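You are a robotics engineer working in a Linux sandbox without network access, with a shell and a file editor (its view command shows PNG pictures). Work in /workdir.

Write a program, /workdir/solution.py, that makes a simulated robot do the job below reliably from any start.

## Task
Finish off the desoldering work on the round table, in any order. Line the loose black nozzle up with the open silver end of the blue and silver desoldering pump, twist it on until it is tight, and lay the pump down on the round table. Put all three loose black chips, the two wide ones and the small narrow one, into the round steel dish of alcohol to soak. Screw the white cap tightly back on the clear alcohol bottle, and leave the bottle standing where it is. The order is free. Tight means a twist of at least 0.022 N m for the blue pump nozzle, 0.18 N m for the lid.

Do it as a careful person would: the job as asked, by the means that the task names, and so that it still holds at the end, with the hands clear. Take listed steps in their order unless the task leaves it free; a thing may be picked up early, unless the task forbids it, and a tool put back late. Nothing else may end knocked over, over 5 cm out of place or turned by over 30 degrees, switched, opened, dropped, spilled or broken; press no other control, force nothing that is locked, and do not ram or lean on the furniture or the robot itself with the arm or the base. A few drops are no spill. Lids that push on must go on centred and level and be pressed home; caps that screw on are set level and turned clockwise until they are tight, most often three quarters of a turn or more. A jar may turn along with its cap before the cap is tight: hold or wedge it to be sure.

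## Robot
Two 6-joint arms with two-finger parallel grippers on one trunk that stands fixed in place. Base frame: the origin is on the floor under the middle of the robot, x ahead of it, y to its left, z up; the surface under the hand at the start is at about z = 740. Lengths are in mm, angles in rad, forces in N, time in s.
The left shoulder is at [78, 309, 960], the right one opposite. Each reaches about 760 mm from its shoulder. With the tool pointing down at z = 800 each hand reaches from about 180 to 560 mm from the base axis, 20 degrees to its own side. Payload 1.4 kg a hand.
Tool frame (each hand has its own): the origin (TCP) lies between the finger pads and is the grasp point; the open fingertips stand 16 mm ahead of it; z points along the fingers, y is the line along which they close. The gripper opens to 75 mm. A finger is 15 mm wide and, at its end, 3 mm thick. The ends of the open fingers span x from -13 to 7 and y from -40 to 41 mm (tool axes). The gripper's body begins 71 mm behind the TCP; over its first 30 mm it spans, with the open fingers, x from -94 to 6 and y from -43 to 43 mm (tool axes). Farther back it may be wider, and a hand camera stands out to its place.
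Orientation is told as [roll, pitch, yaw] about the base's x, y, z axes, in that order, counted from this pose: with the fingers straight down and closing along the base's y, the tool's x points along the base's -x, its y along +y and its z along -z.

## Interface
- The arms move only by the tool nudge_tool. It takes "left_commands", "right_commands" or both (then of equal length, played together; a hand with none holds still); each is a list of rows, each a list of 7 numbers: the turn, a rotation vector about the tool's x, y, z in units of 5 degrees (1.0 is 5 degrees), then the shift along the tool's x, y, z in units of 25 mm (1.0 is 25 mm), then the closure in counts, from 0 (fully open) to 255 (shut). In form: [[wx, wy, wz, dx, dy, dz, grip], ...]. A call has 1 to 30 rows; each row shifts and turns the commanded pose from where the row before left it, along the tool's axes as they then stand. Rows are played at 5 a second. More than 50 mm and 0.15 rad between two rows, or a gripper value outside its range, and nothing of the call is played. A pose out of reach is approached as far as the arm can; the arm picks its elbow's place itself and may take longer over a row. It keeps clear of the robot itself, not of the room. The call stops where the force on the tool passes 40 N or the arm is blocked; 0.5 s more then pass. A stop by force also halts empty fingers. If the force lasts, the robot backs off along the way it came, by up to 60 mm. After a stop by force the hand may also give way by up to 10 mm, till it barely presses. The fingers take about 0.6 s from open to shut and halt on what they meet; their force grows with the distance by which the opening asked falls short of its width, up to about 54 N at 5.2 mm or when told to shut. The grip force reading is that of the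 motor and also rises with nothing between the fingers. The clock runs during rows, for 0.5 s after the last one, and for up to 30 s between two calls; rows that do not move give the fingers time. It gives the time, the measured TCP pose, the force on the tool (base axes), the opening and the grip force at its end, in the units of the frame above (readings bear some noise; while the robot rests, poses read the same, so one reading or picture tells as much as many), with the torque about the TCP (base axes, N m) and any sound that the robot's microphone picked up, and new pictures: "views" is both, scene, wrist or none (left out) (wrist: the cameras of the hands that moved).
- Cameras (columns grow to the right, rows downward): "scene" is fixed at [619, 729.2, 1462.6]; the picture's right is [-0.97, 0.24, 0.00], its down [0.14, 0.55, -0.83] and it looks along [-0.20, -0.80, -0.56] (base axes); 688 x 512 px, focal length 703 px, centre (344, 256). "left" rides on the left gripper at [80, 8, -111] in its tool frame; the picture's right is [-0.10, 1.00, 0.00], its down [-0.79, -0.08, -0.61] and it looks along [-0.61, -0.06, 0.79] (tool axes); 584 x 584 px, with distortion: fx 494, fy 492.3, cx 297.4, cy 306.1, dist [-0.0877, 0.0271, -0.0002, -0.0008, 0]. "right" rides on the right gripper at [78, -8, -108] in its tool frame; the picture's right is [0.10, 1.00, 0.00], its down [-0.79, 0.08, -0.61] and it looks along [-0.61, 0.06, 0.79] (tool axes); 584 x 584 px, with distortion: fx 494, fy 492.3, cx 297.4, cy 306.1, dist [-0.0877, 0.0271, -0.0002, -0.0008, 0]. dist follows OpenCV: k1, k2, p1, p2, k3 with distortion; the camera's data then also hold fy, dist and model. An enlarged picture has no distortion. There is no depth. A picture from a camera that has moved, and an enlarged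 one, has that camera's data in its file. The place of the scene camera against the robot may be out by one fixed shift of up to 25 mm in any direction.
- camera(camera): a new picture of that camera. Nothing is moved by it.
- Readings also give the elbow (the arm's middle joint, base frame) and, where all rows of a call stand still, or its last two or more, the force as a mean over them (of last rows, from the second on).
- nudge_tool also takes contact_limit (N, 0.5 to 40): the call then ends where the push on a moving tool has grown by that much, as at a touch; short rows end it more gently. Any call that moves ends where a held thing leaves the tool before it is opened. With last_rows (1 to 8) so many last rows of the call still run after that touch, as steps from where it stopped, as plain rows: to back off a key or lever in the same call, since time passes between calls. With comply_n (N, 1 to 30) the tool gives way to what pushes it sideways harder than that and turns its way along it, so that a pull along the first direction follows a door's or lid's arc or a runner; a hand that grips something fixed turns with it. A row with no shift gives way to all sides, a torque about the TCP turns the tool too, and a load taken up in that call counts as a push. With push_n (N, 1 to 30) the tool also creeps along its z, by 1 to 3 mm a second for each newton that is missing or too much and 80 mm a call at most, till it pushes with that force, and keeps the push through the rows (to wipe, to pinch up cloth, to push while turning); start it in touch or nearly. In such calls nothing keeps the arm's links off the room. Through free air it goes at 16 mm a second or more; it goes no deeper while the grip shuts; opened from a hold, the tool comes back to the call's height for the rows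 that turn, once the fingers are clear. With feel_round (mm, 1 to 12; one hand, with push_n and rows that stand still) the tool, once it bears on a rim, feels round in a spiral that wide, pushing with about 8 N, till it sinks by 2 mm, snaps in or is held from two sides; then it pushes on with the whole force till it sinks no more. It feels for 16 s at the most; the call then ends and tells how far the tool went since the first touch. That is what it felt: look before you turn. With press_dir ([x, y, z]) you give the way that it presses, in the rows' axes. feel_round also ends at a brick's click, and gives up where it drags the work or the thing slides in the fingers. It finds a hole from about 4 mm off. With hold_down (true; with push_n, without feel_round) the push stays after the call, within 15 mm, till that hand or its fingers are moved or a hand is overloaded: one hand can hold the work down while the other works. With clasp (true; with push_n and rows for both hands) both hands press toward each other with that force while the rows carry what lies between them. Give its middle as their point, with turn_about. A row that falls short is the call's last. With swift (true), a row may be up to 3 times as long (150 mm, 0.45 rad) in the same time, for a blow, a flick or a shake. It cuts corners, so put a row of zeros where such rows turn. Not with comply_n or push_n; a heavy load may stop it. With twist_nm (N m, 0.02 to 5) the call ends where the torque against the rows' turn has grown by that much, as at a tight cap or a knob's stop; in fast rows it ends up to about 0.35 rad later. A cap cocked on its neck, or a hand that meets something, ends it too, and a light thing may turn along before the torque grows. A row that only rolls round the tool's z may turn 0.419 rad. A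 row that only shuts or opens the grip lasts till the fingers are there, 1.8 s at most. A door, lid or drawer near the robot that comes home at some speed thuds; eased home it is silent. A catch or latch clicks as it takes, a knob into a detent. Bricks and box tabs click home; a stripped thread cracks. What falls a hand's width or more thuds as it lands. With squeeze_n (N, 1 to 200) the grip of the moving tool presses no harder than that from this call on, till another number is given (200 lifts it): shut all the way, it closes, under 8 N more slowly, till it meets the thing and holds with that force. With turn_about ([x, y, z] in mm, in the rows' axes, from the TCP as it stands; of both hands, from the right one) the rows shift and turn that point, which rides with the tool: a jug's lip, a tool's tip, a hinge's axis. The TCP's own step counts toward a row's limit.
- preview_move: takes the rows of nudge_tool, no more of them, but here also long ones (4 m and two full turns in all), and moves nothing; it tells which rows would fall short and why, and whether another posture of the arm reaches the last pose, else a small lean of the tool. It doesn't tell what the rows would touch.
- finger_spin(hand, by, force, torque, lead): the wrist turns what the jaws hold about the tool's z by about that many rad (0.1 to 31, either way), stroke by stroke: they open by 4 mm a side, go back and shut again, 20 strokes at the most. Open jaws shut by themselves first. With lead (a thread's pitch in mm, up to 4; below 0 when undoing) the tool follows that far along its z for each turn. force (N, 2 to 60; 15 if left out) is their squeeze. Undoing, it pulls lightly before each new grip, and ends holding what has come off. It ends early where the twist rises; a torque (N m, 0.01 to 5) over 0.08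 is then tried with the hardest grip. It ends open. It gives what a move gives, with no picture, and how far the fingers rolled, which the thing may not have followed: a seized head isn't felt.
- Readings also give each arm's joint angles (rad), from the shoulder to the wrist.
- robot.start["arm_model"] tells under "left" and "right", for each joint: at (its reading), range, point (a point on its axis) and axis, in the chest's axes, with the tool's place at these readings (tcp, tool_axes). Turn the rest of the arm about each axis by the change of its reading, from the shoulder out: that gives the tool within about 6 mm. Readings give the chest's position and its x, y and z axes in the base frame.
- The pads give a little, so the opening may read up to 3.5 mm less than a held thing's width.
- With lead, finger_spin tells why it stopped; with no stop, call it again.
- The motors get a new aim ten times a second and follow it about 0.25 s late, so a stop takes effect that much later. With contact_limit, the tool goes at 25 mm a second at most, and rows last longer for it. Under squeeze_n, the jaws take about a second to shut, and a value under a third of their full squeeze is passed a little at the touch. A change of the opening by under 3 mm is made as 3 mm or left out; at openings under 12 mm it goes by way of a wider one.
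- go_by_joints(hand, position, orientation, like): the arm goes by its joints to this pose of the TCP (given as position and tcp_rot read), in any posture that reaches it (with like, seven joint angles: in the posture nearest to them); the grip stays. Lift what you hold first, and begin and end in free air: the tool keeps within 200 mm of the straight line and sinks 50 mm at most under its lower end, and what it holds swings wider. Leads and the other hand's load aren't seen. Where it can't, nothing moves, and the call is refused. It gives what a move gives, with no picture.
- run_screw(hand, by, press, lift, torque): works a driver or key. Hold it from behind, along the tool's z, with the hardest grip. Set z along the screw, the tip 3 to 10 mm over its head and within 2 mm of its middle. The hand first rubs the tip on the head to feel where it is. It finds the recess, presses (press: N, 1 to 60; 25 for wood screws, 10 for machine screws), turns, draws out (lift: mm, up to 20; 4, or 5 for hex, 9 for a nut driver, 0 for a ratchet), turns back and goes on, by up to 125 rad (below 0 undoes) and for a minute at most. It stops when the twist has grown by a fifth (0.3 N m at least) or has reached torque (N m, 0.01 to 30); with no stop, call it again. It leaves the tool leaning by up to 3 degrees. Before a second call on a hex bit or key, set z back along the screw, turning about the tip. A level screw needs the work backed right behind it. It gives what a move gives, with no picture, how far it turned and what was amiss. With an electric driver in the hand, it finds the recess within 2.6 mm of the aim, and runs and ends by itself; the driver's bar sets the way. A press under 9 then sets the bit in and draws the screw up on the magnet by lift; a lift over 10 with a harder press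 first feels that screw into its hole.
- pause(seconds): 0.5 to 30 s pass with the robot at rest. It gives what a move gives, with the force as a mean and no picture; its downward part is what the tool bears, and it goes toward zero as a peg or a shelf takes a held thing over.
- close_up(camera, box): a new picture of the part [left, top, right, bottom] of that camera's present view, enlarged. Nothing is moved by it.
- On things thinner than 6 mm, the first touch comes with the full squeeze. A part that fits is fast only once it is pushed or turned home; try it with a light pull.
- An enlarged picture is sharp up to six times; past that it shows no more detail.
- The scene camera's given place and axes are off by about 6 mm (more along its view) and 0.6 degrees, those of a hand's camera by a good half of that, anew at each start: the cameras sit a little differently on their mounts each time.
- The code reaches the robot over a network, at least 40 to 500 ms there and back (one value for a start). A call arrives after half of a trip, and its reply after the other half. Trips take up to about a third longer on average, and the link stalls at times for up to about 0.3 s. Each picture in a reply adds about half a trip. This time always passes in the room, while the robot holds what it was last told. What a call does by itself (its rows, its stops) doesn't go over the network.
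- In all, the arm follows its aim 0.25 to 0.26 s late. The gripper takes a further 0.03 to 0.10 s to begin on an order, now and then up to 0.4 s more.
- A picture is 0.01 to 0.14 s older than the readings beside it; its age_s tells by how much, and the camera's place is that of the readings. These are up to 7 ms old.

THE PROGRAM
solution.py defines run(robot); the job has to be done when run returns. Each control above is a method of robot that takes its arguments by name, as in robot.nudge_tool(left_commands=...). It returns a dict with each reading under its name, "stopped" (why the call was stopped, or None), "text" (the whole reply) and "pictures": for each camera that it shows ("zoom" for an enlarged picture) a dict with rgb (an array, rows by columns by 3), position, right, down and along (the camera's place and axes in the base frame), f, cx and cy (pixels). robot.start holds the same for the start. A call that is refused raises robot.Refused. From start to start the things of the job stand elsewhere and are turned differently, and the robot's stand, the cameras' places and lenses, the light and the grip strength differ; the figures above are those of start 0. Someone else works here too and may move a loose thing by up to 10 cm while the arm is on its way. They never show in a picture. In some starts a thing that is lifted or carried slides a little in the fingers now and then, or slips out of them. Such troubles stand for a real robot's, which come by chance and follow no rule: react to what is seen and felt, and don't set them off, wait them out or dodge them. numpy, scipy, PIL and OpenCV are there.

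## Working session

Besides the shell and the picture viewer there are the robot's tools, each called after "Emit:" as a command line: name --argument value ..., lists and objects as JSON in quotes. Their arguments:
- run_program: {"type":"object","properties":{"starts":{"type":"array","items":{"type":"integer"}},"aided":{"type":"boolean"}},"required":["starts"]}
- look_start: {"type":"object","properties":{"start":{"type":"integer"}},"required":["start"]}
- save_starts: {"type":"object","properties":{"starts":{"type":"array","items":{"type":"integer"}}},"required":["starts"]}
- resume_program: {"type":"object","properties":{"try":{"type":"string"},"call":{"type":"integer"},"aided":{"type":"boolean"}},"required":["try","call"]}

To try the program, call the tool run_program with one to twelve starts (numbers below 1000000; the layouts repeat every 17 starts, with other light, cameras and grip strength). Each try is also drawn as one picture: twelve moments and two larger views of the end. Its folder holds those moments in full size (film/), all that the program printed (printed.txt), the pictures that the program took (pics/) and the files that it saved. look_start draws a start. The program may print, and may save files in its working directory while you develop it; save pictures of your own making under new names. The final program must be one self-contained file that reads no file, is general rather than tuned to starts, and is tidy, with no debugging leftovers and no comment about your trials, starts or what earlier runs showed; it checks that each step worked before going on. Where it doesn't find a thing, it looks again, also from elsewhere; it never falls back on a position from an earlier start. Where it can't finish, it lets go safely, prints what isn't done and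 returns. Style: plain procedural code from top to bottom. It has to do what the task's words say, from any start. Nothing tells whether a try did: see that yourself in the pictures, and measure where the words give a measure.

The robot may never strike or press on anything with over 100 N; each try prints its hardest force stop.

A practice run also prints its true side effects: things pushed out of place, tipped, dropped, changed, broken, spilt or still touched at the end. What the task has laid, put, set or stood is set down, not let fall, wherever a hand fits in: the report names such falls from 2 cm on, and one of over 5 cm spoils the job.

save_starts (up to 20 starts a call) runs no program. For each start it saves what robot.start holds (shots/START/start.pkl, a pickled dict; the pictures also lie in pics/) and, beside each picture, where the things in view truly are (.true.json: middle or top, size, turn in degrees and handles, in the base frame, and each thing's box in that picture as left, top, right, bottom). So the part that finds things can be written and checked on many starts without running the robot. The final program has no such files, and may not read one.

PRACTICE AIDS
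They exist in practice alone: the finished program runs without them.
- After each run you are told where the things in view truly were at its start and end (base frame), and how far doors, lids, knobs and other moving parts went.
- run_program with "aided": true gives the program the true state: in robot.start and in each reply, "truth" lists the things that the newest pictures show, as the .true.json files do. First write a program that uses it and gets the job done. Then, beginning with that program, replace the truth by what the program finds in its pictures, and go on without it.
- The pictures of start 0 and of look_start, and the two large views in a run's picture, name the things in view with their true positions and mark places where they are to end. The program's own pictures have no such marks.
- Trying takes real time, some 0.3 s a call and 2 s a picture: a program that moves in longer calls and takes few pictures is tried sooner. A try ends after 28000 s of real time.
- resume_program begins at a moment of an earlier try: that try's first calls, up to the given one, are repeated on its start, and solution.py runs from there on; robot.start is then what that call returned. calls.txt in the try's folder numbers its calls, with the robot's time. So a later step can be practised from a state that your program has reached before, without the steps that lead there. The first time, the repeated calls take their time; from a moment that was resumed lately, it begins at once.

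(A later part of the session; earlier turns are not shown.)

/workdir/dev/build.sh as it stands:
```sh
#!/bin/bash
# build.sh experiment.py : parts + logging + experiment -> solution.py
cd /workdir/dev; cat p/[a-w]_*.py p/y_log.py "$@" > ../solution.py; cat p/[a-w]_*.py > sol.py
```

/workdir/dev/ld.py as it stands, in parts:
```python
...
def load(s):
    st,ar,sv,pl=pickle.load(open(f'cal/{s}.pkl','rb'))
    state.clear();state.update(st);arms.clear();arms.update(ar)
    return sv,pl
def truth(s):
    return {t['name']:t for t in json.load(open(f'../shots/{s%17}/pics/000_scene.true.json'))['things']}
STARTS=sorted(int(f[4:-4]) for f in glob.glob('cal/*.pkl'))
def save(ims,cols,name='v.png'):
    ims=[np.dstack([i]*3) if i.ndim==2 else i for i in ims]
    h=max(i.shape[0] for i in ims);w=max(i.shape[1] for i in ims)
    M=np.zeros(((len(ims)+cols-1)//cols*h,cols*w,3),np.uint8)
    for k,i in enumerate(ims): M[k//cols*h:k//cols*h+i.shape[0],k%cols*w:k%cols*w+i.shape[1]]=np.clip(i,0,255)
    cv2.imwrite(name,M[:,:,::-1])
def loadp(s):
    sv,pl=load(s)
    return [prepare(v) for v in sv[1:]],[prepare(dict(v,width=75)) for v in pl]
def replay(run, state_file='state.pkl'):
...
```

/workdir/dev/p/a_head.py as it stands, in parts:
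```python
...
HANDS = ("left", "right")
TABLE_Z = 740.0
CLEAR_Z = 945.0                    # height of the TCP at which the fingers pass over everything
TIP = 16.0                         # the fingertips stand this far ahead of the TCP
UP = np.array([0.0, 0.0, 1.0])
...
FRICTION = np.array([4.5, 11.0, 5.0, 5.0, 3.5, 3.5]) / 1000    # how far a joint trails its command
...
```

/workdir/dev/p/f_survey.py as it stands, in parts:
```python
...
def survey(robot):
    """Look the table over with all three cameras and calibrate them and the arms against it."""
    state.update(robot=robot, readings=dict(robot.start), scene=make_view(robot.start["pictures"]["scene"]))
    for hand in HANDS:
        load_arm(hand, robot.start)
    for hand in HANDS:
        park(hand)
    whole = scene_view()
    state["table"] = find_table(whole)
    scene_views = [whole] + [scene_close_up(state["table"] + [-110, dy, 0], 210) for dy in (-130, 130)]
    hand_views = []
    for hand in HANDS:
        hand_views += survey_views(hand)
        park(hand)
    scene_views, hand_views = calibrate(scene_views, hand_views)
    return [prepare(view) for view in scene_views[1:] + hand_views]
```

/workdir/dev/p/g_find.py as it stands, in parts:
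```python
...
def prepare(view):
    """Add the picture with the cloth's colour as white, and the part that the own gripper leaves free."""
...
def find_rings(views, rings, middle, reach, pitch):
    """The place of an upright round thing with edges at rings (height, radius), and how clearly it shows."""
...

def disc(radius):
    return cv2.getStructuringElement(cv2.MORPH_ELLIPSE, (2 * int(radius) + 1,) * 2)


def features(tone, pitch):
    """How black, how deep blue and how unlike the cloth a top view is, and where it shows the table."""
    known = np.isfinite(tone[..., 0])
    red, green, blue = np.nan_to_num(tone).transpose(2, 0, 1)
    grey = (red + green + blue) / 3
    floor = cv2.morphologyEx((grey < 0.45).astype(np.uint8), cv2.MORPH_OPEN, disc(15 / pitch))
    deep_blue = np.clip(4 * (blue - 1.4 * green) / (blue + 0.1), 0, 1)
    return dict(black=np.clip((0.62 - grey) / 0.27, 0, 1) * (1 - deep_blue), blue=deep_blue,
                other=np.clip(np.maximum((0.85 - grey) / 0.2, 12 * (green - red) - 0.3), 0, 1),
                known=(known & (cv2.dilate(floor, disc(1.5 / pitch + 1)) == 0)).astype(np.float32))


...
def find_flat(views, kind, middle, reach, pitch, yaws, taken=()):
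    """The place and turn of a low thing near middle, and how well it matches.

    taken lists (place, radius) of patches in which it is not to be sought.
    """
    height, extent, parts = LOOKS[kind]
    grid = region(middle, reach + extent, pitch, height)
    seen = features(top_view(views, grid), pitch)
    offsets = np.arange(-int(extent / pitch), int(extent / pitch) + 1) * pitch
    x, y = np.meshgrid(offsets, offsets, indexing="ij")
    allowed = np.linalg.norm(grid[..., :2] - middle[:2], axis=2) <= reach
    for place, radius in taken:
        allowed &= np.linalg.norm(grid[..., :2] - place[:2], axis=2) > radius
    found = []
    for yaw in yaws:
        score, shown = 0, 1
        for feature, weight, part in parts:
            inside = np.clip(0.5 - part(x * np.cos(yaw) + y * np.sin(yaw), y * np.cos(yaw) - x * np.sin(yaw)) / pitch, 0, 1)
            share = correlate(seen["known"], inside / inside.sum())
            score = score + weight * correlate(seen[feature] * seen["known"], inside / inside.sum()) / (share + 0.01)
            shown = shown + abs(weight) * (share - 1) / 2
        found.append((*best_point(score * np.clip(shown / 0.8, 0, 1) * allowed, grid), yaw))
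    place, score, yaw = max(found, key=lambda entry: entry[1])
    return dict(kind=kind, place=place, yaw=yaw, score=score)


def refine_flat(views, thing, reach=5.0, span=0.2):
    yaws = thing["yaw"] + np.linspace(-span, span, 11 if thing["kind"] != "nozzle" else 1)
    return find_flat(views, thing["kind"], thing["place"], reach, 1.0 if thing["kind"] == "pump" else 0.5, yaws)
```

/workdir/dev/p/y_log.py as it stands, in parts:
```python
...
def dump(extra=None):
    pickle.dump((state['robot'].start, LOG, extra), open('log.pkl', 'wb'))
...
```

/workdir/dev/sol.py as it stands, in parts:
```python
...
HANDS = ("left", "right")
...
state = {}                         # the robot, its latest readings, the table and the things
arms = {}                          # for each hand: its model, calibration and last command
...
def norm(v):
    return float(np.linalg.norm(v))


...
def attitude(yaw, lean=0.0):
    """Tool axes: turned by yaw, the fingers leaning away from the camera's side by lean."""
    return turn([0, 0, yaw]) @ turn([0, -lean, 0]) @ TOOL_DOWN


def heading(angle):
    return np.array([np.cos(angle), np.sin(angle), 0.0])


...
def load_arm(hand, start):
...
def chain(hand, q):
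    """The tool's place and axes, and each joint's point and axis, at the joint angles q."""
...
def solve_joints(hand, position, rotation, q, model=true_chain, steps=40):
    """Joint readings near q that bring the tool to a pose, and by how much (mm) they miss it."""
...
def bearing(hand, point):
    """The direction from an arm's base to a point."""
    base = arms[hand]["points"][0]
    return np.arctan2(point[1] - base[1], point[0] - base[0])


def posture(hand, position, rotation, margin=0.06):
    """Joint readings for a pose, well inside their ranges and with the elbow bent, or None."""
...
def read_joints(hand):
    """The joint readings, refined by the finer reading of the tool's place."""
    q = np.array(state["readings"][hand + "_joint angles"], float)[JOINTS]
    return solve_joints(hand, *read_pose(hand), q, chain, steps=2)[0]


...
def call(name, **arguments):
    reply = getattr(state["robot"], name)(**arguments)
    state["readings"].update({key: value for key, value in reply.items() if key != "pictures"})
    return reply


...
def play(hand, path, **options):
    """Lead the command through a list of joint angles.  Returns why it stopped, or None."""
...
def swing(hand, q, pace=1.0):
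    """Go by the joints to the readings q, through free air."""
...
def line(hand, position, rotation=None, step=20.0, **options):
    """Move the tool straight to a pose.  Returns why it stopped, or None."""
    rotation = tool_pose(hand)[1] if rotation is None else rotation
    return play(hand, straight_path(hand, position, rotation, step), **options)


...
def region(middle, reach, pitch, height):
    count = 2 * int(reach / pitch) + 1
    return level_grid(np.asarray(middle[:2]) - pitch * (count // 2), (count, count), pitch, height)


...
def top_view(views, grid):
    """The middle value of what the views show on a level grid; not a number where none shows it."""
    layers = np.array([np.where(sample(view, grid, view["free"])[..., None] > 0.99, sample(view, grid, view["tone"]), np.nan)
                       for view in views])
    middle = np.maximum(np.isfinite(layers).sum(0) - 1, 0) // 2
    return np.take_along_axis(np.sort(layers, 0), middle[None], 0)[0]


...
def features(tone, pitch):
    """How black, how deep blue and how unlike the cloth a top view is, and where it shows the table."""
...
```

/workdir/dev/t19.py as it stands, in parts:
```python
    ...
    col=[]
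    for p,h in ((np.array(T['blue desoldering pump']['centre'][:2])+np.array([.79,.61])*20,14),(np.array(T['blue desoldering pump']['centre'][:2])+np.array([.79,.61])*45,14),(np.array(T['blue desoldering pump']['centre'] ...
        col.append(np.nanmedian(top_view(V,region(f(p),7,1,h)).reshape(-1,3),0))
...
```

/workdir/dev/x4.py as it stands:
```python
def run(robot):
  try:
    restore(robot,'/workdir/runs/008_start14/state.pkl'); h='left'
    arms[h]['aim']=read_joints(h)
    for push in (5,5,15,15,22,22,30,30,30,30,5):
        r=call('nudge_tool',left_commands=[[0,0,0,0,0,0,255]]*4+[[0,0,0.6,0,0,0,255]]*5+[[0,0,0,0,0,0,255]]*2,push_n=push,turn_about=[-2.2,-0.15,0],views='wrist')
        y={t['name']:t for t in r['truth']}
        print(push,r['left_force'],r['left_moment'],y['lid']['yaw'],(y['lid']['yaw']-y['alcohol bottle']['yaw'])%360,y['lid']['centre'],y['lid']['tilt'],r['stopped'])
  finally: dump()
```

```bash
cd /workdir/dev; sed -i "s/(np.array(T\['blue soldering iron'\]\['centre'\]\[:2\])+\[45,-5\],20)/(np.array(T['round table']['top'][:2])+[140,-202],20)/" t19.py; python3 t19.py
```

```text
0 scale 0.9955 rot -1.21 [0.56 0.26 0.43 0.75 0.58] [0.16 0.29 0.63] [0.16 0.23 0.41] [0.61 0.67 0.68] [0.23 0.64 1.2 ]
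1 scale 0.9955 rot 1.35 [0.3  0.1  0.78 0.96 1.53] [0.18 0.32 0.66] [0.19 0.26 0.42] [0.7  0.77 0.77] [0.22 0.64 1.18]
3 scale 0.9992 rot -0.15 [0.48 0.16 0.1  0.3  0.14] [0.19 0.32 0.65] [0.15 0.22 0.42] [0.68 0.75 0.74] [0.23 0.63 1.17]
5 scale 0.9953 rot -0.73 [0.44 0.03 0.27 0.43 0.29] [0.2  0.35 0.69] [0.19 0.25 0.41] [0.67 0.76 0.76] [0.23 0.64 1.2 ]
7 scale 0.9985 rot 1.11 [0.38 0.27 0.63 0.62 1.26] [0.17 0.32 0.66] [0.13 0.21 0.39] [0.68 0.76 0.77] [0.2  0.63 1.2 ]
8 scale 0.9978 rot 0.78 [0.18 0.36 0.47 0.11 0.37] [0.17 0.3  0.63] [0.14 0.21 0.41] [0.63 0.71 0.7 ] [0.2  0.61 1.21]
10 scale 0.9941 rot 2.44 [0.36 0.26 0.49 0.37 0.73] [0.17 0.32 0.63] [0.21 0.26 0.4 ] [0.71 0.79 0.78] [0.2  0.62 1.21]
11 scale 0.9956 rot 0.65 [0.57 0.18 0.37 0.42 0.92] [0.18 0.32 0.6 ] [0.12 0.2  0.4 ] [0.69 0.76 0.76] [0.2  0.62 1.17]
13 scale 1.0004 rot -0.33 [0.41 0.33 0.27 0.54 0.49] [0.16 0.3  0.61] [0.12 0.21 0.4 ] [0.6  0.69 0.71] [0.18 0.57 1.17]
15 scale 0.9993 rot 0.66 [0.43 0.31 0.16 0.51 0.22] [0.18 0.31 0.61] [0.21 0.28 0.45] [0.7  0.76 0.77] [0.23 0.63 1.17]
```

```bash
cd /workdir/dev; python3 - <<'EOF'
s=open('p/g_find.py').read()
s=s.replace('''    deep_blue = np.clip(4 * (blue - 1.4 * green) / (blue + 0.1), 0, 1)
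    return dict(black=np.clip((0.62 - grey) / 0.27, 0, 1) * (1 - deep_blue), blue=deep_blue,
''','''    bluish = np.clip(6 * (blue - red) / (blue + red + 0.15) - 1.2, 0, 1)
    return dict(black=np.clip((0.62 - grey) / 0.27, 0, 1) * (1 - bluish), blue=bluish * np.clip((1.05 - blue) / 0.2, 0, 1),
''')
s+='''RINGS = {"dish": [(46, 41), (46, 44)], "bottle": [(66, 26.25), (75, 26.25), (92.5, 26)], "cap": [(15.5, 13.7)]}
SIZES = {"dish": (45, 47), "bottle": (27, 138), "cap": (15, 17), "nozzle": (11, 28), "pump": (11, 24),
         "wide chip": (19, 6), "narrow chip": (10, 7)}    # radius and height
TURNS = {"pump": np.arange(60) * np.pi / 30, "wide chip": np.arange(24) * np.pi / 12,
         "narrow chip": np.arange(12) * np.pi / 12, "nozzle": [0.0]}


def footprint(thing):
    """Upright cylinders (place, radius, height) that hold a thing."""
    steps = np.linspace(-68, 68, 15) if thing["kind"] == "pump" else [0.0]
    return [(thing["place"] + step * heading(thing["yaw"]), *SIZES[thing["kind"]]) for step in steps]


def find(views, kind, middle, reach, others=()):
    """The best match for a kind of thing within reach of a point, away from other things."""
    if kind in RINGS:
        place, score = find_rings(views, RINGS[kind], middle, reach, 1.5)
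        return dict(kind=kind, place=find_rings(views, RINGS[kind], place, 3, 0.5)[0], yaw=0.0, score=score)
    taken = [(place, radius + 3) for other in others for place, radius, _ in footprint(other)]
    return refine_flat(views, find_flat(views, kind, middle, reach, 2.5 if kind == "pump" else 1.5, TURNS[kind], taken))


'''
open('p/g_find.py','w').write(s)
EOF
./build.sh x4.py; cat > t18.py <<'EOF'
from ld import *
NM={'dish':'wash','bottle':'alcohol','cap':'lid','pump':'desoldering pump','nozzle':'nozzle','wide chip':'driver','narrow chip':'logic'}
for s in STARTS:
    sv,pl=loadp(s);T=truth(s);V=sv+pl;mid=state['table'];t0=time.time()
    F=[]
    for k in ('dish','bottle','cap','pump','nozzle','wide chip','wide chip','narrow chip'): F.append(find(V,k,mid,300,F))
    t1=time.time()
    def err(f): return min(norm(f['place'][:2]-T[n]['centre'][:2]) for n in T if NM[f['kind']] in n and 'centre' in T[n])
    print(s,' '.join(f"{f['kind'][:4]} {f['score']:.2f}({err(f):.0f})" for f in F),f'{t1-t0:.0f}s')
    o=[]
    for k in ('pump','nozzle','wide chip','narrow chip'):
        f=find(V,k,mid,300,F); o.append(f"{k[:4]} {f['score']:.2f} {(f['place']-mid)[:2].round()}")
    print('     false:',*o)
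EOF
python3 t18.py
```

```text
0 dish 0.75(14) bott 0.52(17) cap 0.83(14) pump 0.72(15) nozz 0.90(11) wide 0.75(15) wide 0.76(14) narr 0.89(14) 9s
     false: pump 0.48 [ 149. -228.] nozz 0.44 [  64. -212.] wide 0.51 [  66. -218.] narr 0.57 [ 116. -218.]
1 dish 0.71(15) bott 0.51(9) cap 0.85(9) pump 0.71(13) nozz 0.91(13) wide 0.85(10) wide 0.55(18) narr 0.91(18) 9s
     false: pump 0.45 [ 168. -182.] nozz 0.64 [ -88. -249.] wide 0.55 [ -86. -249.] narr 0.69 [ -90. -250.]
3 dish 0.66(7) bott 0.50(7) cap 0.81(6) pump 0.66(6) nozz 0.96(7) wide 0.82(6) wide 0.81(4) narr 0.95(7) 9s
     false: pump 0.44 [ 148. -193.] nozz 0.44 [  52. -181.] wide 0.47 [  59. -183.] narr 0.73 [ -74. -269.]
5 dish 0.72(4) bott 0.51(5) cap 0.80(2) pump 0.68(2) nozz 0.92(3) wide 0.84(8) wide 0.82(4) narr 0.89(5) 8s
     false: pump 0.44 [ 133. -228.] nozz 0.50 [-13. 263.] wide 0.55 [-10. 263.] narr 0.59 [-13. 262.]
7 dish 0.70(9) bott 0.48(8) cap 0.86(4) pump 0.73(7) nozz 0.96(7) wide 0.86(7) wide 0.78(8) narr 0.93(7) 8s
     false: pump 0.41 [ 161. -196.] nozz 0.36 [  91. -183.] wide 0.46 [  91. -187.] narr 0.60 [ 129. -185.]
8 dish 0.69(9) bott 0.49(6) cap 0.84(5) pump 0.71(9) nozz 0.96(8) wide 0.84(13) wide 0.83(13) narr 0.93(8) 8s
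     false: pump 0.45 [ 138. -190.] nozz 0.44 [   6. -176.] wide 0.49 [  57. -182.] narr 0.54 [   5. -176.]
10 dish 0.74(27) bott 0.52(24) cap 0.87(19) pump 0.71(23) nozz 0.93(22) wide 0.83(29) wide 0.82(23) narr 0.89(23) 8s
     false: pump 0.46 [ 151. -173.] nozz 0.35 [  99. -164.] wide 0.44 [  71. -165.] narr 0.63 [  26. -183.]
11 dish 0.70(6) bott 0.52(3) cap 0.86(3) pump 0.66(5) nozz 0.89(4) wide 0.81(6) wide 0.81(5) narr 0.92(4) 8s
     false: pump 0.45 [ 159. -224.] nozz 0.43 [  72. -211.] wide 0.47 [  79. -214.] narr 0.62 [ 117. -233.]
13 dish 0.64(7) bott 0.53(5) cap 0.85(5) pump 0.70(5) nozz 0.93(7) wide 0.86(9) wide 0.81(6) narr 0.90(7) 8s
     false: pump 0.44 [ 135. -219.] nozz 0.58 [-22. 279.] wide 0.54 [-20. 279.] narr 0.68 [-27. 282.]
15 dish 0.67(11) bott 0.52(13) cap 0.86(12) pump 0.69(10) nozz 0.89(11) wide 0.80(12) wide 0.71(6) narr 0.91(11) 8s
     false: pump 0.42 [ 154. -232.] nozz 0.45 [  4. -39.] wide 0.38 [-270.   84.] narr 0.67 [  4. -38.]
```

```bash
cd /workdir/dev; cat > t20.py <<'EOF'
from ld import *
ims=[]
for s,d in ((1,(-80,-255)),(3,(-74,-269)),(13,(-22,279)),(15,(4,-38))):
    sv,pl=loadp(s);V=sv+pl
    g=region(state['table']+[*d,0],50,.35,3);t=top_view(V,g);f=features(t,.35)
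    ims+=[np.nan_to_num(t)*230,np.dstack([f['black'],f['known']*.5,f['blue']])*255]
    print(np.nanmedian(t[(t.mean(2)<.35)&(f['known']>0)],0),np.nanmedian(t[(t.mean(2)<.35)&(f['known']==0)],0))
save(ims,4)
EOF
python3 t20.py 2>/dev/null
```

```text
[0.29 0.24 0.24] [0.25 0.18 0.19]
[0.26 0.19 0.2 ] [0.2  0.14 0.15]
[0.19 0.24 0.25] [0.18 0.13 0.14]
[0.32 0.33 0.33] [nan nan nan]
```

View /workdir/dev/v.png

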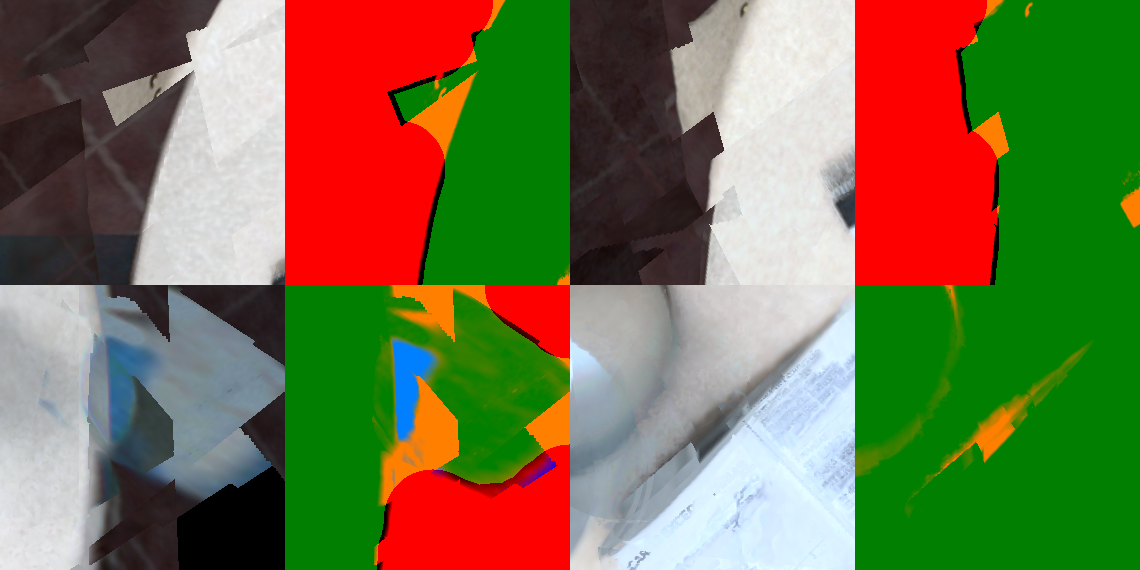

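```bash
cd /workdir/dev; cat > t21.py <<'EOF'
from ld import *
for s in STARTS[:4]:
    sv,pl=loadp(s);V=sv+pl;T=truth(s)
    cap=find(V,'cap',state['table'],300)['place']
    for h in (0,-4):
      o=[]
      for R in (274,276,278,280,282,284):
        t=time.time();p,sc=find_rings(V,[(h,R)],state['table'],40,2.0); o.append(f'{R}:{sc:.2f}{(cap-p)[:2].round()}')
      print(s,h,*o,round(time.time()-t,1))
EOF
python3 t21.py
```

```text
0 0 274:0.44[-226.   73.] 276:0.48[-229.   77.] 278:0.55[-232.   76.] 280:0.69[-236.   75.] 282:0.77[-237.   75.] 284:0.79[-238.   74.] 0.4
0 -4 274:0.42[-224.   74.] 276:0.45[-226.   75.] 278:0.48[-229.   77.] 280:0.53[-232.   78.] 282:0.59[-235.   78.] 284:0.72[-239.   76.] 0.4
1 0 274:0.43[-228.   64.] 276:0.47[-231.   67.] 278:0.54[-234.   67.] 280:0.68[-238.   66.] 282:0.76[-239.   65.] 284:0.78[-240.   64.] 0.4
1 -4 274:0.40[-227.   66.] 276:0.43[-229.   66.] 278:0.47[-232.   67.] 280:0.52[-235.   69.] 282:0.59[-239.   68.] 284:0.72[-242.   65.] 0.4
3 0 274:0.43[-230.   79.] 276:0.49[-232.   78.] 278:0.55[-233.   76.] 280:0.65[-236.   74.] 282:0.76[-237.   72.] 284:0.79[-239.   72.] 0.4
3 -4 274:0.42[-224.   74.] 276:0.45[-226.   74.] 278:0.50[-230.   75.] 280:0.55[-232.   75.] 282:0.61[-235.   74.] 284:0.71[-239.   72.] 0.4
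5 0 274:0.41[-227.   71.] 276:0.45[-229.   71.] 278:0.51[-235.   72.] 280:0.70[-236.   73.] 282:0.77[-237.   73.] 284:0.78[-238.   74.] 0.4
5 -4 274:0.40[-224.   73.] 276:0.43[-226.   73.] 278:0.46[-229.   71.] 280:0.51[-232.   70.] 282:0.57[-238.   72.] 284:0.74[-239.   73.] 0.4
```

```bash
cd /workdir/dev; cat > t22.py <<'EOF'
from ld import *
load(0)
for h in HANDS: arms[h].update(offsets=np.zeros(6),sag=np.zeros(6),shift=np.zeros(3))
print(arms['left']['limits'].T, arms['left']['points'],arms['left']['axes'])
p,R,pts,ax=chain('left',arms['left']['at']); print('tool-frame joint points',(pts-p)@R, ax@R)
B=[(norm(np.array(truth(s)['alcohol bottle']['centre'][:2])-[60,300]),s) for s in range(17)]
print(sorted((round(d),s) for d,s in B))
rolls=np.arange(-2.2,2.21,.2)
for d in (330,400,450,487,530):
    c=np.array([60+d*np.cos(-.4),300+d*np.sin(-.4),873.])
    for lam in (0,.15,.25,.35,.5):
        Q=[posture('left',c-attitude(-.4+r,lam)@[0,0,18],attitude(-.4+r,lam)) for r in rolls]
        ok=np.array([q for q in Q if q is not None])
        print(d,lam,''.join('#' if q is not None else '.' for q in Q),np.ptp(ok,axis=0) if len(ok) else '')
EOF
python3 t22.py
```

```text
[[-2.58 -1.54  0.03 -1.54  0.03 -2.06]
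 [ 3.02  2.06  3.05  1.54  3.11  2.06]] [[  59.9  299.9  919.2]
 [  77.7  309.1  960.1]
 [ 101.   321.1 1222.8]
 [ 323.   435.9 1256.9]
 [ 358.4  454.3 1183.2]
 [ 323.4  436.6 1147.6]] [[ 0.    0.   -1.  ]
 [-0.46  0.89  0.  ]
 [-0.46  0.89  0.  ]
 [-0.46  0.89  0.  ]
 [ 0.89  0.46  0.01]
 [-0.   -0.01  1.  ]]
tool-frame joint points [[ 220.84 -137.26   95.56]
 [ 202.91 -127.75   54.79]
 [ 179.1  -113.07 -207.73]
 [ -43.78    0.49 -240.24]
 [ -79.19   17.84 -166.29]
 [ -44.01    0.   -130.94]] [[ 0.   -0.01  1.  ]
 [ 0.45  0.89  0.01]
 [ 0.45  0.89  0.01]
 [ 0.45  0.89  0.01]
 [-0.89  0.45 -0.  ]
 [ 0.   -0.   -1.  ]]
[(336, 14), (358, 2), (370, 6), (378, 9), (378, 11), (395, 1), (395, 5), (397, 4), (401, 0), (401, 3), (420, 10), (430, 15), (437, 12), (437, 13), (458, 16), (463, 7), (487, 8)]
330 0 .#####################. [0.27 0.22 0.29 0.08 0.   3.74]
330 0.15 .#####################. [0.1  0.03 0.03 0.2  0.3  3.92]
330 0.25 ..###################.. [0.02 0.09 0.13 0.34 0.5  3.63]
330 0.35 ..###################.. [0.13 0.21 0.28 0.52 0.7  3.76]
330 0.5 ..###################.. [0.3  0.4  0.52 0.81 1.   3.97]
400 0 .#####################. [0.22 0.25 0.39 0.15 0.   3.79]
400 0.15 .#####################. [0.08 0.03 0.04 0.2  0.3  3.93]
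400 0.25 ..###################.. [0.01 0.1  0.16 0.37 0.5  3.63]
400 0.35 ..###################.. [0.11 0.22 0.35 0.58 0.7  3.74]
400 0.5 ..###################.. [0.25 0.41 0.63 0.91 1.   3.92]
450 0 .#####################. [0.2  0.34 0.61 0.27 0.   3.82]
450 0.15 .#####################. [0.07 0.03 0.06 0.19 0.3  3.94]
450 0.25 ..###################.. [0.01 0.12 0.21 0.4  0.5  3.63]
450 0.35 ..###################.. [0.1  0.26 0.45 0.64 0.7  3.73]
450 0.5 ...#################... [0.22 0.38 0.64 0.84 1.   3.46]
487 0 .####.............####. [0.18 0.18 0.34 0.16 0.   3.83]
487 0.15 .#####################. [0.07 0.05 0.1  0.16 0.3  3.95]
487 0.25 ...#################... [0.01 0.14 0.26 0.38 0.5  3.21]
487 0.35 ...#################... [0.09 0.28 0.52 0.62 0.7  3.3 ]
487 0.5 ....###############.... [0.2  0.35 0.62 0.74 1.   2.99]
530 0 ....................... 
530 0.15 ....................... 
530 0.25 ....................... 
530 0.35 .......#########....... [0.06 0.12 0.24 0.22 0.51 1.6 ]
530 0.5 .....#############..... [0.18 0.38 0.73 0.7  0.96 2.51]
```

```bash
cd /workdir/dev; cat > t23.py <<'EOF'
from ld import *
load(0)
for h in HANDS: arms[h].update(offsets=np.zeros(6),sag=np.zeros(6),shift=np.zeros(3))
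rolls=np.arange(-2.0,2.01,.25)
t=time.time()
for zl in (875,905):
  print('zl',zl)
  for x,y in ((280,-60),(330,-100),(330,-40),(330,20),(380,-100),(380,-40),(430,-100),(430,-40)):
    P=np.array([x,y,zl*1.]);o=[]
    for dy in (-.5,0,.5):
        R=attitude(bearing('left',P)+dy,np.pi/2)
        q=posture('left',P,R)
        if q is None:
            q,miss=solve_joints('left',P,R,np.array([-bearing('left',P),.3,2.2,-1,np.pi/2,0]),steps=100)
            o.append(f'x{q.round(1)} {miss:.0f}')
        else: o.append(f'{q.round(1)}')
    c=P+[0,0,50]
    Q=[posture('right',c-attitude(bearing('right',c)+r,.19)@[0,0,20],attitude(bearing('right',c)+r,.19)) for r in rolls]
    print(x,y,''.join('#' if q is not None else '.' for q in Q),*o)
print(time.time()-t)
EOF
python3 t23.py
```

```text
zl 875
280 -60 ################# x[ 0.7  0.7  2.6 -1.5  0.8 -0. ] 42 x[ 1.   0.6  2.8 -1.5  1.6  0. ] 87 x[ 1.3  0.7  2.6 -1.5  2.4  0. ] 42
330 -100 ################# x[ 0.7  0.7  2.3 -1.5  0.8  0. ] 0 x[ 1.   0.7  2.5 -1.5  1.6  0. ] 16 x[ 1.2  0.7  2.3 -1.5  2.3  0. ] 0
330 -40 ################# x[ 0.6  0.7  2.6 -1.5  0.8 -0. ] 31 x[ 0.9  0.6  2.7 -1.5  1.6  0. ] 71 x[ 1.2  0.7  2.6 -1.5  2.3  0. ] 31
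330 20 ################# x[ 0.5  0.6  2.8 -1.5  0.8 -0. ] 75 x[ 0.8  0.6  2.9 -1.5  1.6  0. ] 135 x[ 1.1  0.6  2.8 -1.5  2.4  0. ] 74
380 -100 ################# [ 0.7  0.8  2.2 -1.4  0.9  0. ] x[ 0.9  0.7  2.3 -1.5  1.6  0. ] 0 [ 1.1  0.8  2.2 -1.4  2.3  0. ]
380 -40 ################# x[ 0.6  0.7  2.4 -1.5  0.8  0. ] 2 x[ 0.8  0.7  2.5 -1.5  1.6  0. ] 33 x[ 1.1  0.7  2.4 -1.5  2.3  0. ] 2
430 -100 ################# [ 0.6  0.8  2.1 -1.3  0.9  0. ] [ 0.8  0.8  2.2 -1.4  1.6  0. ] [ 1.   0.8  2.1 -1.3  2.3  0. ]
430 -40 ..#############.. [ 0.5  0.7  2.3 -1.4  0.9  0. ] x[ 0.7  0.7  2.4 -1.5  1.6  0. ] 0 [ 1.   0.7  2.3 -1.4  2.3  0. ]
zl 905
280 -60 ################# x[ 0.7  0.5  2.6 -1.5  0.8  0. ] 1 x[ 1.   0.5  2.7 -1.5  1.6  0. ] 30 x[ 1.3  0.5  2.6 -1.5  2.4  0. ] 1
330 -100 ################# [ 0.7  0.6  2.4 -1.4  0.8  0. ] [ 1.   0.5  2.5 -1.5  1.6  0. ] [ 1.2  0.6  2.4 -1.4  2.3  0. ]
330 -40 .###############. x[ 0.6  0.5  2.6 -1.5  0.8  0. ] 0 x[ 0.9  0.5  2.7 -1.5  1.6  0. ] 19 x[ 1.2  0.5  2.6 -1.5  2.3  0. ] 0
330 20 ...###########... x[ 0.5  0.5  2.7 -1.5  0.8 -0. ] 26 x[ 0.8  0.4  2.9 -1.5  1.6  0. ] 63 x[ 1.1  0.5  2.7 -1.5  2.4  0. ] 26
380 -100 .###############. [ 0.7  0.6  2.2 -1.3  0.9  0. ] [ 0.9  0.6  2.4 -1.4  1.6  0. ] [ 1.1  0.7  2.2 -1.3  2.3  0. ]
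380 -40 ..#############.. [ 0.6  0.6  2.4 -1.4  0.8  0. ] x[ 0.8  0.5  2.6 -1.5  1.6  0. ] 0 [ 1.1  0.6  2.4 -1.4  2.3  0. ]
430 -100 ...###########... [ 0.6  0.7  2.1 -1.2  0.9  0. ] [ 0.8  0.7  2.2 -1.3  1.6  0. ] [ 1.   0.7  2.1 -1.2  2.3  0. ]
430 -40 ......#####...... [ 0.5  0.6  2.3 -1.3  0.9  0. ] [ 0.7  0.6  2.4 -1.4  1.6  0. ] [ 1.   0.6  2.3 -1.3  2.3  0. ]
0.4627530574798584
```

```bash
cd /workdir/dev; python3 - <<'EOF'
s=open('p/g_find.py').read()
old=s[s.index('    floor = cv2.morphologyEx'):s.index('    bluish =')]
s=s.replace(old,'')
s=s.replace('''def features(tone, pitch):
    """How black, how deep blue and how unlike the cloth a top view is, and where it shows the table."""
    known = np.isfinite(tone[..., 0])
''','''def features(views, grid):
    """How black, how deep blue and how unlike the cloth the top view is, and where it shows the table."""
    tone = top_view(views, grid)
    known = np.isfinite(tone[..., 0]) & (np.linalg.norm(grid[..., :2] - state["table"][:2], axis=2) < TABLE_RADIUS - 2)
''')
s=s.replace('''known=(known & (cv2.dilate(floor, disc(1.5 / pitch + 1)) == 0)).astype(np.float32))''','known=known.astype(np.float32))')
s=s.replace('features(top_view(views, grid), pitch)','features(views, grid)')
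old=s[s.index('def disc('):s.index('def features(')]
s=s.replace(old,'')
open('p/g_find.py','w').write(s)
s=open('p/a_head.py').read()
s=s.replace('TABLE_Z = 740.0\n','TABLE_Z = 740.0\nTABLE_RADIUS = 283.0\n')
open('p/a_head.py','w').write(s)
s=open('p/f_survey.py').read()
s=s.replace('''    return [prepare(view) for view in scene_views[1:] + hand_views]
''','''    views = [prepare(view) for view in scene_views[1:] + hand_views]
    state["table"] = find_rings(views, [(0, TABLE_RADIUS)], state["table"], 45, 2.0)[0]
    return views
''')
open('p/f_survey.py','w').write(s)
s=open('ld.py').read()
s=s.replace("    return [prepare(v) for v in sv[1:]],[prepare(dict(v,width=75)) for v in pl]","    a,b=[prepare(v) for v in sv[1:]],[prepare(dict(v,width=75)) for v in pl]\n    state['table']=find_rings(a+b,[(0,283)],state['table'],45,2.0)[0]\n    return a,b")
open('ld.py','w').write(s)
EOF
cat > x5.py <<'EOF'
def run(robot):
    state.update(robot=robot, readings=dict(robot.start))
    for hand in HANDS: load_arm(hand, robot.start)
    D=[]
    for h,P,lam in (('left',[420,200,960],.19),('right',[370,-100,960],.19),('right',[520,-250,830],.3)):
        P=np.array(P,float); q0=posture(h,P,attitude(bearing(h,P)+.5,lam)); swing(h,q0); d=[]
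        amp=FRICTION*2.2
        seq=list(np.linspace(0,1,5))+list(np.linspace(1,-1,13)[1:])+list(np.linspace(-1,1,13)[1:])+[-1,1,-.6,.6,-2,2]
        for s in seq:
            play(h,[q0+s*amp*np.array([1,1,-1,1,1,1])]); d.append((arms[h]['aim']-q0,read_joints(h)-q0,state['readings'][h+'_force']))
        call('pause',seconds=3); d.append((arms[h]['aim']-q0,read_joints(h)-q0,state['readings'][h+'_force']))
        D.append(d)
    dump(D)
EOF
./build.sh x5.py; python3 t18.py
```

```text
0 dish 0.75(14) bott 0.51(17) cap 0.85(14) pump 0.72(15) nozz 0.90(11) wide 0.75(15) wide 0.77(14) narr 0.89(14) 9s
     false: pump 0.51 [ 121. -193.] nozz 0.46 [251. 122.] wide 0.51 [  64. -195.] narr 0.60 [251. 121.]
1 dish 0.72(15) bott 0.51(9) cap 0.86(9) pump 0.71(13) nozz 0.91(13) wide 0.85(10) wide 0.61(20) narr 0.91(18) 9s
     false: pump 0.45 [ 133. -188.] nozz 0.48 [245. 133.] wide 0.46 [  75. -191.] narr 0.63 [246. 132.]
3 dish 0.66(7) bott 0.50(7) cap 0.83(6) pump 0.66(6) nozz 0.96(7) wide 0.82(6) wide 0.82(4) narr 0.95(7) 8s
     false: pump 0.50 [ 130. -192.] nozz 0.44 [  64. -191.] wide 0.47 [  70. -193.] narr 0.54 [184. 210.]
5 dish 0.73(4) bott 0.51(5) cap 0.82(2) pump 0.68(2) nozz 0.92(3) wide 0.84(8) wide 0.82(4) narr 0.89(4) 9s
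     false: pump 0.46 [  63. -263.] nozz 0.49 [249. 125.] wide 0.51 [  67. -194.] narr 0.67 [249. 124.]
7 dish 0.71(9) bott 0.48(8) cap 0.87(4) pump 0.73(8) nozz 0.96(7) wide 0.86(7) wide 0.78(8) narr 0.93(7) 8s
     false: pump 0.49 [ 135. -188.] nozz 0.47 [246. 132.] wide 0.46 [  76. -190.] narr 0.67 [ 203. -190.]
8 dish 0.68(9) bott 0.49(6) cap 0.85(5) pump 0.70(8) nozz 0.96(8) wide 0.84(13) wide 0.83(13) narr 0.93(8) 8s
     false: pump 0.44 [ 156. -200.] nozz 0.47 [245. 132.] wide 0.49 [  73. -192.] narr 0.64 [246. 131.]
10 dish 0.73(27) bott 0.52(24) cap 0.86(19) pump 0.70(23) nozz 0.93(22) wide 0.84(29) wide 0.82(23) narr 0.89(24) 8s
     false: pump 0.45 [ 159. -197.] nozz 0.51 [241. 137.] wide 0.44 [  79. -187.] narr 0.68 [242. 137.]
11 dish 0.68(6) bott 0.52(3) cap 0.87(3) pump 0.66(4) nozz 0.89(4) wide 0.81(6) wide 0.80(5) narr 0.92(4) 8s
     false: pump 0.44 [ 156. -199.] nozz 0.49 [245. 131.] wide 0.48 [  75. -190.] narr 0.79 [ -12. -278.]
13 dish 0.65(7) bott 0.54(5) cap 0.85(5) pump 0.70(6) nozz 0.93(7) wide 0.86(9) wide 0.81(6) narr 0.90(7) 8s
     false: pump 0.44 [ 153. -203.] nozz 0.44 [  66. -188.] wide 0.46 [  66. -191.] narr 0.55 [  63. -186.]
15 dish 0.68(11) bott 0.52(13) cap 0.86(12) pump 0.69(10) nozz 0.89(11) wide 0.80(12) wide 0.71(6) narr 0.91(11) 9s
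     false: pump 0.41 [ 241. -122.] nozz 0.45 [ 8. -9.] wide 0.43 [  74. -192.] narr 0.67 [ 8. -9.]
```

Emit:
run_program --starts '[14,5]' --aided true

```text
start 14: the program ran to its end; ended at 127 s after 111 calls; force stops 0; side effects: none; picture: runs/012_start14/film.png
truly, at the start (base frame, mm): alcohol bottle middle [359.0, 146.0, 806.0], turned 79.0 degrees; salvaged KVM3618T driver chip middle [448.0, -232.0, 742.0], turned 119.0 degrees; wash dish middle [481.0, -99.0, 763.0], turned -45.0 degrees; salvaged KVM3618 driver chip middle [365.0, -86.0, 742.0], turned 135.0 degrees; logic chip middle [417.0, -20.0, 743.0], turned -144.0 degrees; blue desoldering pump middle [348.0, 21.0, 750.0], turned -52.0 degrees; round table top [495.0, 0.0, 740.0], turned -45.0 degrees; lid middle [255.0, 71.0, 748.0], turned -45.0 degrees; blue pump release button middle [360.0, 30.0, 761.0], slid to -0.0 (shut 0.0, open 2.0); blue pump plunger middle [399.0, 60.0, 753.0], slid to -0.0 (shut 0.0, open 26.0); blue pump nozzle middle [297.0, -85.0, 753.0], turned -45.0 degrees; newspaper middle [586.0, 100.0, 744.0], its own corners [[427.0, 76.0, 740.0], [454.0, 46.0, 740.0], [652.0, 227.0, 740.0], [626.0, 256.0, 740.0]], 57% lying open; blue soldering iron middle [588.0, -197.0, 755.0], turned -97.0 degrees; white pocket screwdriver middle [615.0, -75.0, 746.0], turned 174.0 degrees
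truly, at the end (base frame, mm): alcohol bottle middle [359.0, 146.0, 806.0], turned 79.0 degrees; salvaged KVM3618T driver chip middle [448.0, -232.0, 742.0], turned 119.0 degrees; wash dish middle [481.0, -99.0, 763.0], turned -45.0 degrees; salvaged KVM3618 driver chip middle [365.0, -86.0, 742.0], turned 135.0 degrees; logic chip middle [417.0, -20.0, 743.0], turned -144.0 degrees; blue desoldering pump middle [348.0, 21.0, 750.0], turned -52.0 degrees; round table top [495.0, 0.0, 740.0], turned -45.0 degrees; blue soldering iron middle [588.0, -197.0, 755.0], turned -97.0 degrees; white pocket screwdriver middle [615.0, -75.0, 746.0], turned 174.0 degrees; blue iron cord middle [718.0, -344.0, 744.0]; blue pump plunger middle [399.0, 60.0, 753.0], slid to -0.0 (shut 0.0, open 26.0); blue pump release button middle [360.0, 30.0, 761.0], slid to -0.0 (shut 0.0, open 2.0); set square middle [695.0, -33.0, 741.0], turned -45.0 degrees; newspaper middle [586.0, 100.0, 744.0], its own corners [[427.0, 76.0, 740.0], [454.0, 46.0, 740.0], [652.0, 227.0, 740.0], [626.0, 256.0, 740.0]], 57% lying open; blue pump nozzle middle [297.0, -85.0, 753.0], turned -45.0 degrees; lid middle [255.0, 71.0, 748.0], turned -45.0 degrees
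truly, parts that move: blue pump release button slides from 0 (shut) to 2 (open) mm: -0 at the start, -0 to -0 on the way, -0 at the end; blue pump plunger slides from 0 (shut) to 26 (open) mm: -0 at the start, -0 to -0 on the way, -0 at the end; green pump plunger slides from 0 (shut) to 26 (open) mm: -0 at the start, -0 to -0 on the way, -0 at the end

start 5: the program ran to its end; ended at 105 s after 111 calls; force stops 0; side effects: none; picture: runs/012_start5/film.png
truly, at the start (base frame, mm): alcohol bottle middle [449.0, 230.0, 806.0], turned -18.0 degrees; salvaged KVM3618T driver chip middle [506.0, -222.0, 742.0], turned -103.0 degrees; wash dish middle [437.0, -18.0, 763.0], turned -132.0 degrees; salvaged KVM3618 driver chip middle [470.0, -181.0, 742.0], turned 121.0 degrees; logic chip middle [476.0, -128.0, 743.0], turned 124.0 degrees; blue desoldering pump middle [384.0, 56.0, 750.0], turned -52.0 degrees; round table top [530.0, 35.0, 740.0], turned -45.0 degrees; blue pump nozzle middle [332.0, -49.0, 753.0], turned -45.0 degrees; blue pump release button middle [395.0, 65.0, 761.0], slid to -0.0 (shut 0.0, open 2.0); lid middle [290.0, 106.0, 748.0], turned -45.0 degrees; blue pump plunger middle [434.0, 95.0, 753.0], slid to -0.0 (shut 0.0, open 26.0); blue soldering iron middle [624.0, -161.0, 755.0], turned -97.0 degrees; white pocket screwdriver middle [650.0, -39.0, 746.0], turned 174.0 degrees
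truly, at the end (base frame, mm): alcohol bottle middle [449.0, 230.0, 806.0], turned -18.0 degrees; salvaged KVM3618T driver chip middle [506.0, -222.0, 742.0], turned -103.0 degrees; wash dish middle [437.0, -18.0, 763.0], turned -132.0 degrees; salvaged KVM3618 driver chip middle [470.0, -181.0, 742.0], turned 121.0 degrees; logic chip middle [476.0, -128.0, 743.0], turned 124.0 degrees; blue desoldering pump middle [384.0, 56.0, 750.0], turned -52.0 degrees; round table top [530.0, 35.0, 740.0], turned -45.0 degrees; blue soldering iron middle [624.0, -161.0, 755.0], turned -97.0 degrees; blue pump plunger middle [434.0, 95.0, 753.0], slid to -0.0 (shut 0.0, open 26.0); white pocket screwdriver middle [650.0, -39.0, 746.0], turned 174.0 degrees; blue iron cord middle [753.0, -308.0, 744.0]; lid middle [290.0, 106.0, 748.0], turned -45.0 degrees; newspaper middle [621.0, 135.0, 744.0], its own corners [[462.0, 112.0, 740.0], [489.0, 82.0, 740.0], [687.0, 262.0, 740.0], [661.0, 291.0, 740.0]], 57% lying open; set square middle [731.0, 3.0, 741.0], turned -45.0 degrees; red iron cord middle [872.0, -338.0, 751.0]; brass wool pot middle [912.0, -308.0, 758.0], turned -45.0 degrees
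truly, parts that move: blue pump release button slides from 0 (shut) to 2 (open) mm: -0 at the start, -0 to -0 on the way, -0 at the end; blue pump plunger slides from 0 (shut) to 26 (open) mm: -0 at the start, -0 to -0 on the way, -0 at the end
```

```bash
cd /workdir/dev; cat > t24.py <<'EOF'
from ld import *
ims=[]
for run in ('012_start14','012_start5'):
    D=pickle.load(open(f'../runs/{run}/log.pkl','rb'))[2]
    for d in D:
        a=np.array([e[0] for e in d])*1000;q=np.array([e[1] for e in d])*1000
        for j in range(6):
            im=np.full((200,260,3),255,np.uint8);sc=100/(FRICTION[j]*1000*4.6)
            cv2.line(im,(30,200),(230,0),(200,200,200));cv2.line(im,(0,100),(260,100),(220,220,220))
            P=np.c_[130+a[:,j]*sc,100-q[:,j]*sc].astype(np.int32)
            cv2.polylines(im,[P[:29]],False,(0,0,255))
            for p in P[:29]: cv2.circle(im,tuple(map(int,p)),2,(0,0,255),-1)
            for p in P[29:]: cv2.circle(im,tuple(map(int,p)),3,(255,0,0),-1)
            ims.append(im)
        l=a-q
        print(run,'lead',l[[13,14,15,16,25,26,27,28,29,30,33,34,35]].T.round(1),sep='\n') if d is D[0] else print(np.round(l[[16,28]],1).tolist())
save(ims,6)
EOF
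python3 t24.py
```

```text
012_start14
lead
[[ -2.4  -5.   -1.3  -4.7   3.4   3.2   2.4   3.7  -5.9   3.   -6.    3.7   3.5]
 [-13.2 -17.5 -16.3 -20.4  12.1  12.8  17.    6.6 -17.8   7.5 -15.3   6.8   5.3]
 [  2.7   4.2   3.7   7.2 -14.4 -11.5 -13.6  -1.8   8.7   1.3  10.7  -6.6  -4.8]
 [ -3.6  -5.3  -5.6  -7.4   7.6   8.    9.7  -3.   -7.4  -0.2  -5.2   2.6   1.4]
 [ -1.6  -3.9  -0.9  -3.4   3.4   4.5   5.4   7.6  -2.1   1.2  -8.8   4.    4.4]
 [ -6.7  -8.9  -5.5  -8.4   2.5   2.9   1.8   5.3  -3.2   3.2  -8.    1.2   0.9]]
[[-4.7, -9.1, 2.7, 0.6, -2.8, -2.2], [4.2, 10.2, -1.5, -1.5, 1.9, 5.9]]
[[-3.7, -15.4, 2.9, 0.1, -4.7, -2.6], [4.2, 12.8, -7.7, 2.1, 4.5, 5.0]]
012_start5
lead
[[ -3.9  -3.7  -3.5  -0.7   3.6   1.3   1.2   3.7  -4.8   2.9  -0.7   4.4   4.8]
 [-16.6 -12.3 -17.6 -16.3  18.6  13.3  14.2  13.1 -16.2   8.5 -13.9  13.2  13.1]
 [  1.3   2.8   5.9   4.8 -15.3 -14.2 -12.8 -12.9   7.9  -0.5   6.3 -16.3 -15.9]
 [  1.2   1.5  -1.6  -0.9  11.1   9.1   8.8   8.6  -4.4  -1.2  -4.4   9.    9.6]
 [ -6.2  -7.6  -6.7  -2.8   5.7   2.6   4.1   5.7  -3.5   2.   -3.6   3.    4.9]
 [ -2.4  -4.8  -4.4  -5.8   4.3   6.7   4.1   3.7  -4.9   2.8  -1.3   4.9   5.4]]
[[-6.0, -15.4, 5.9, -5.4, -7.4, -5.1], [5.0, 10.0, -5.9, 0.3, 3.0, 7.3]]
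[[-3.9, -16.6, -0.8, -1.4, -5.7, -7.2], [4.2, 14.5, -7.8, 1.4, 5.1, 5.0]]
```

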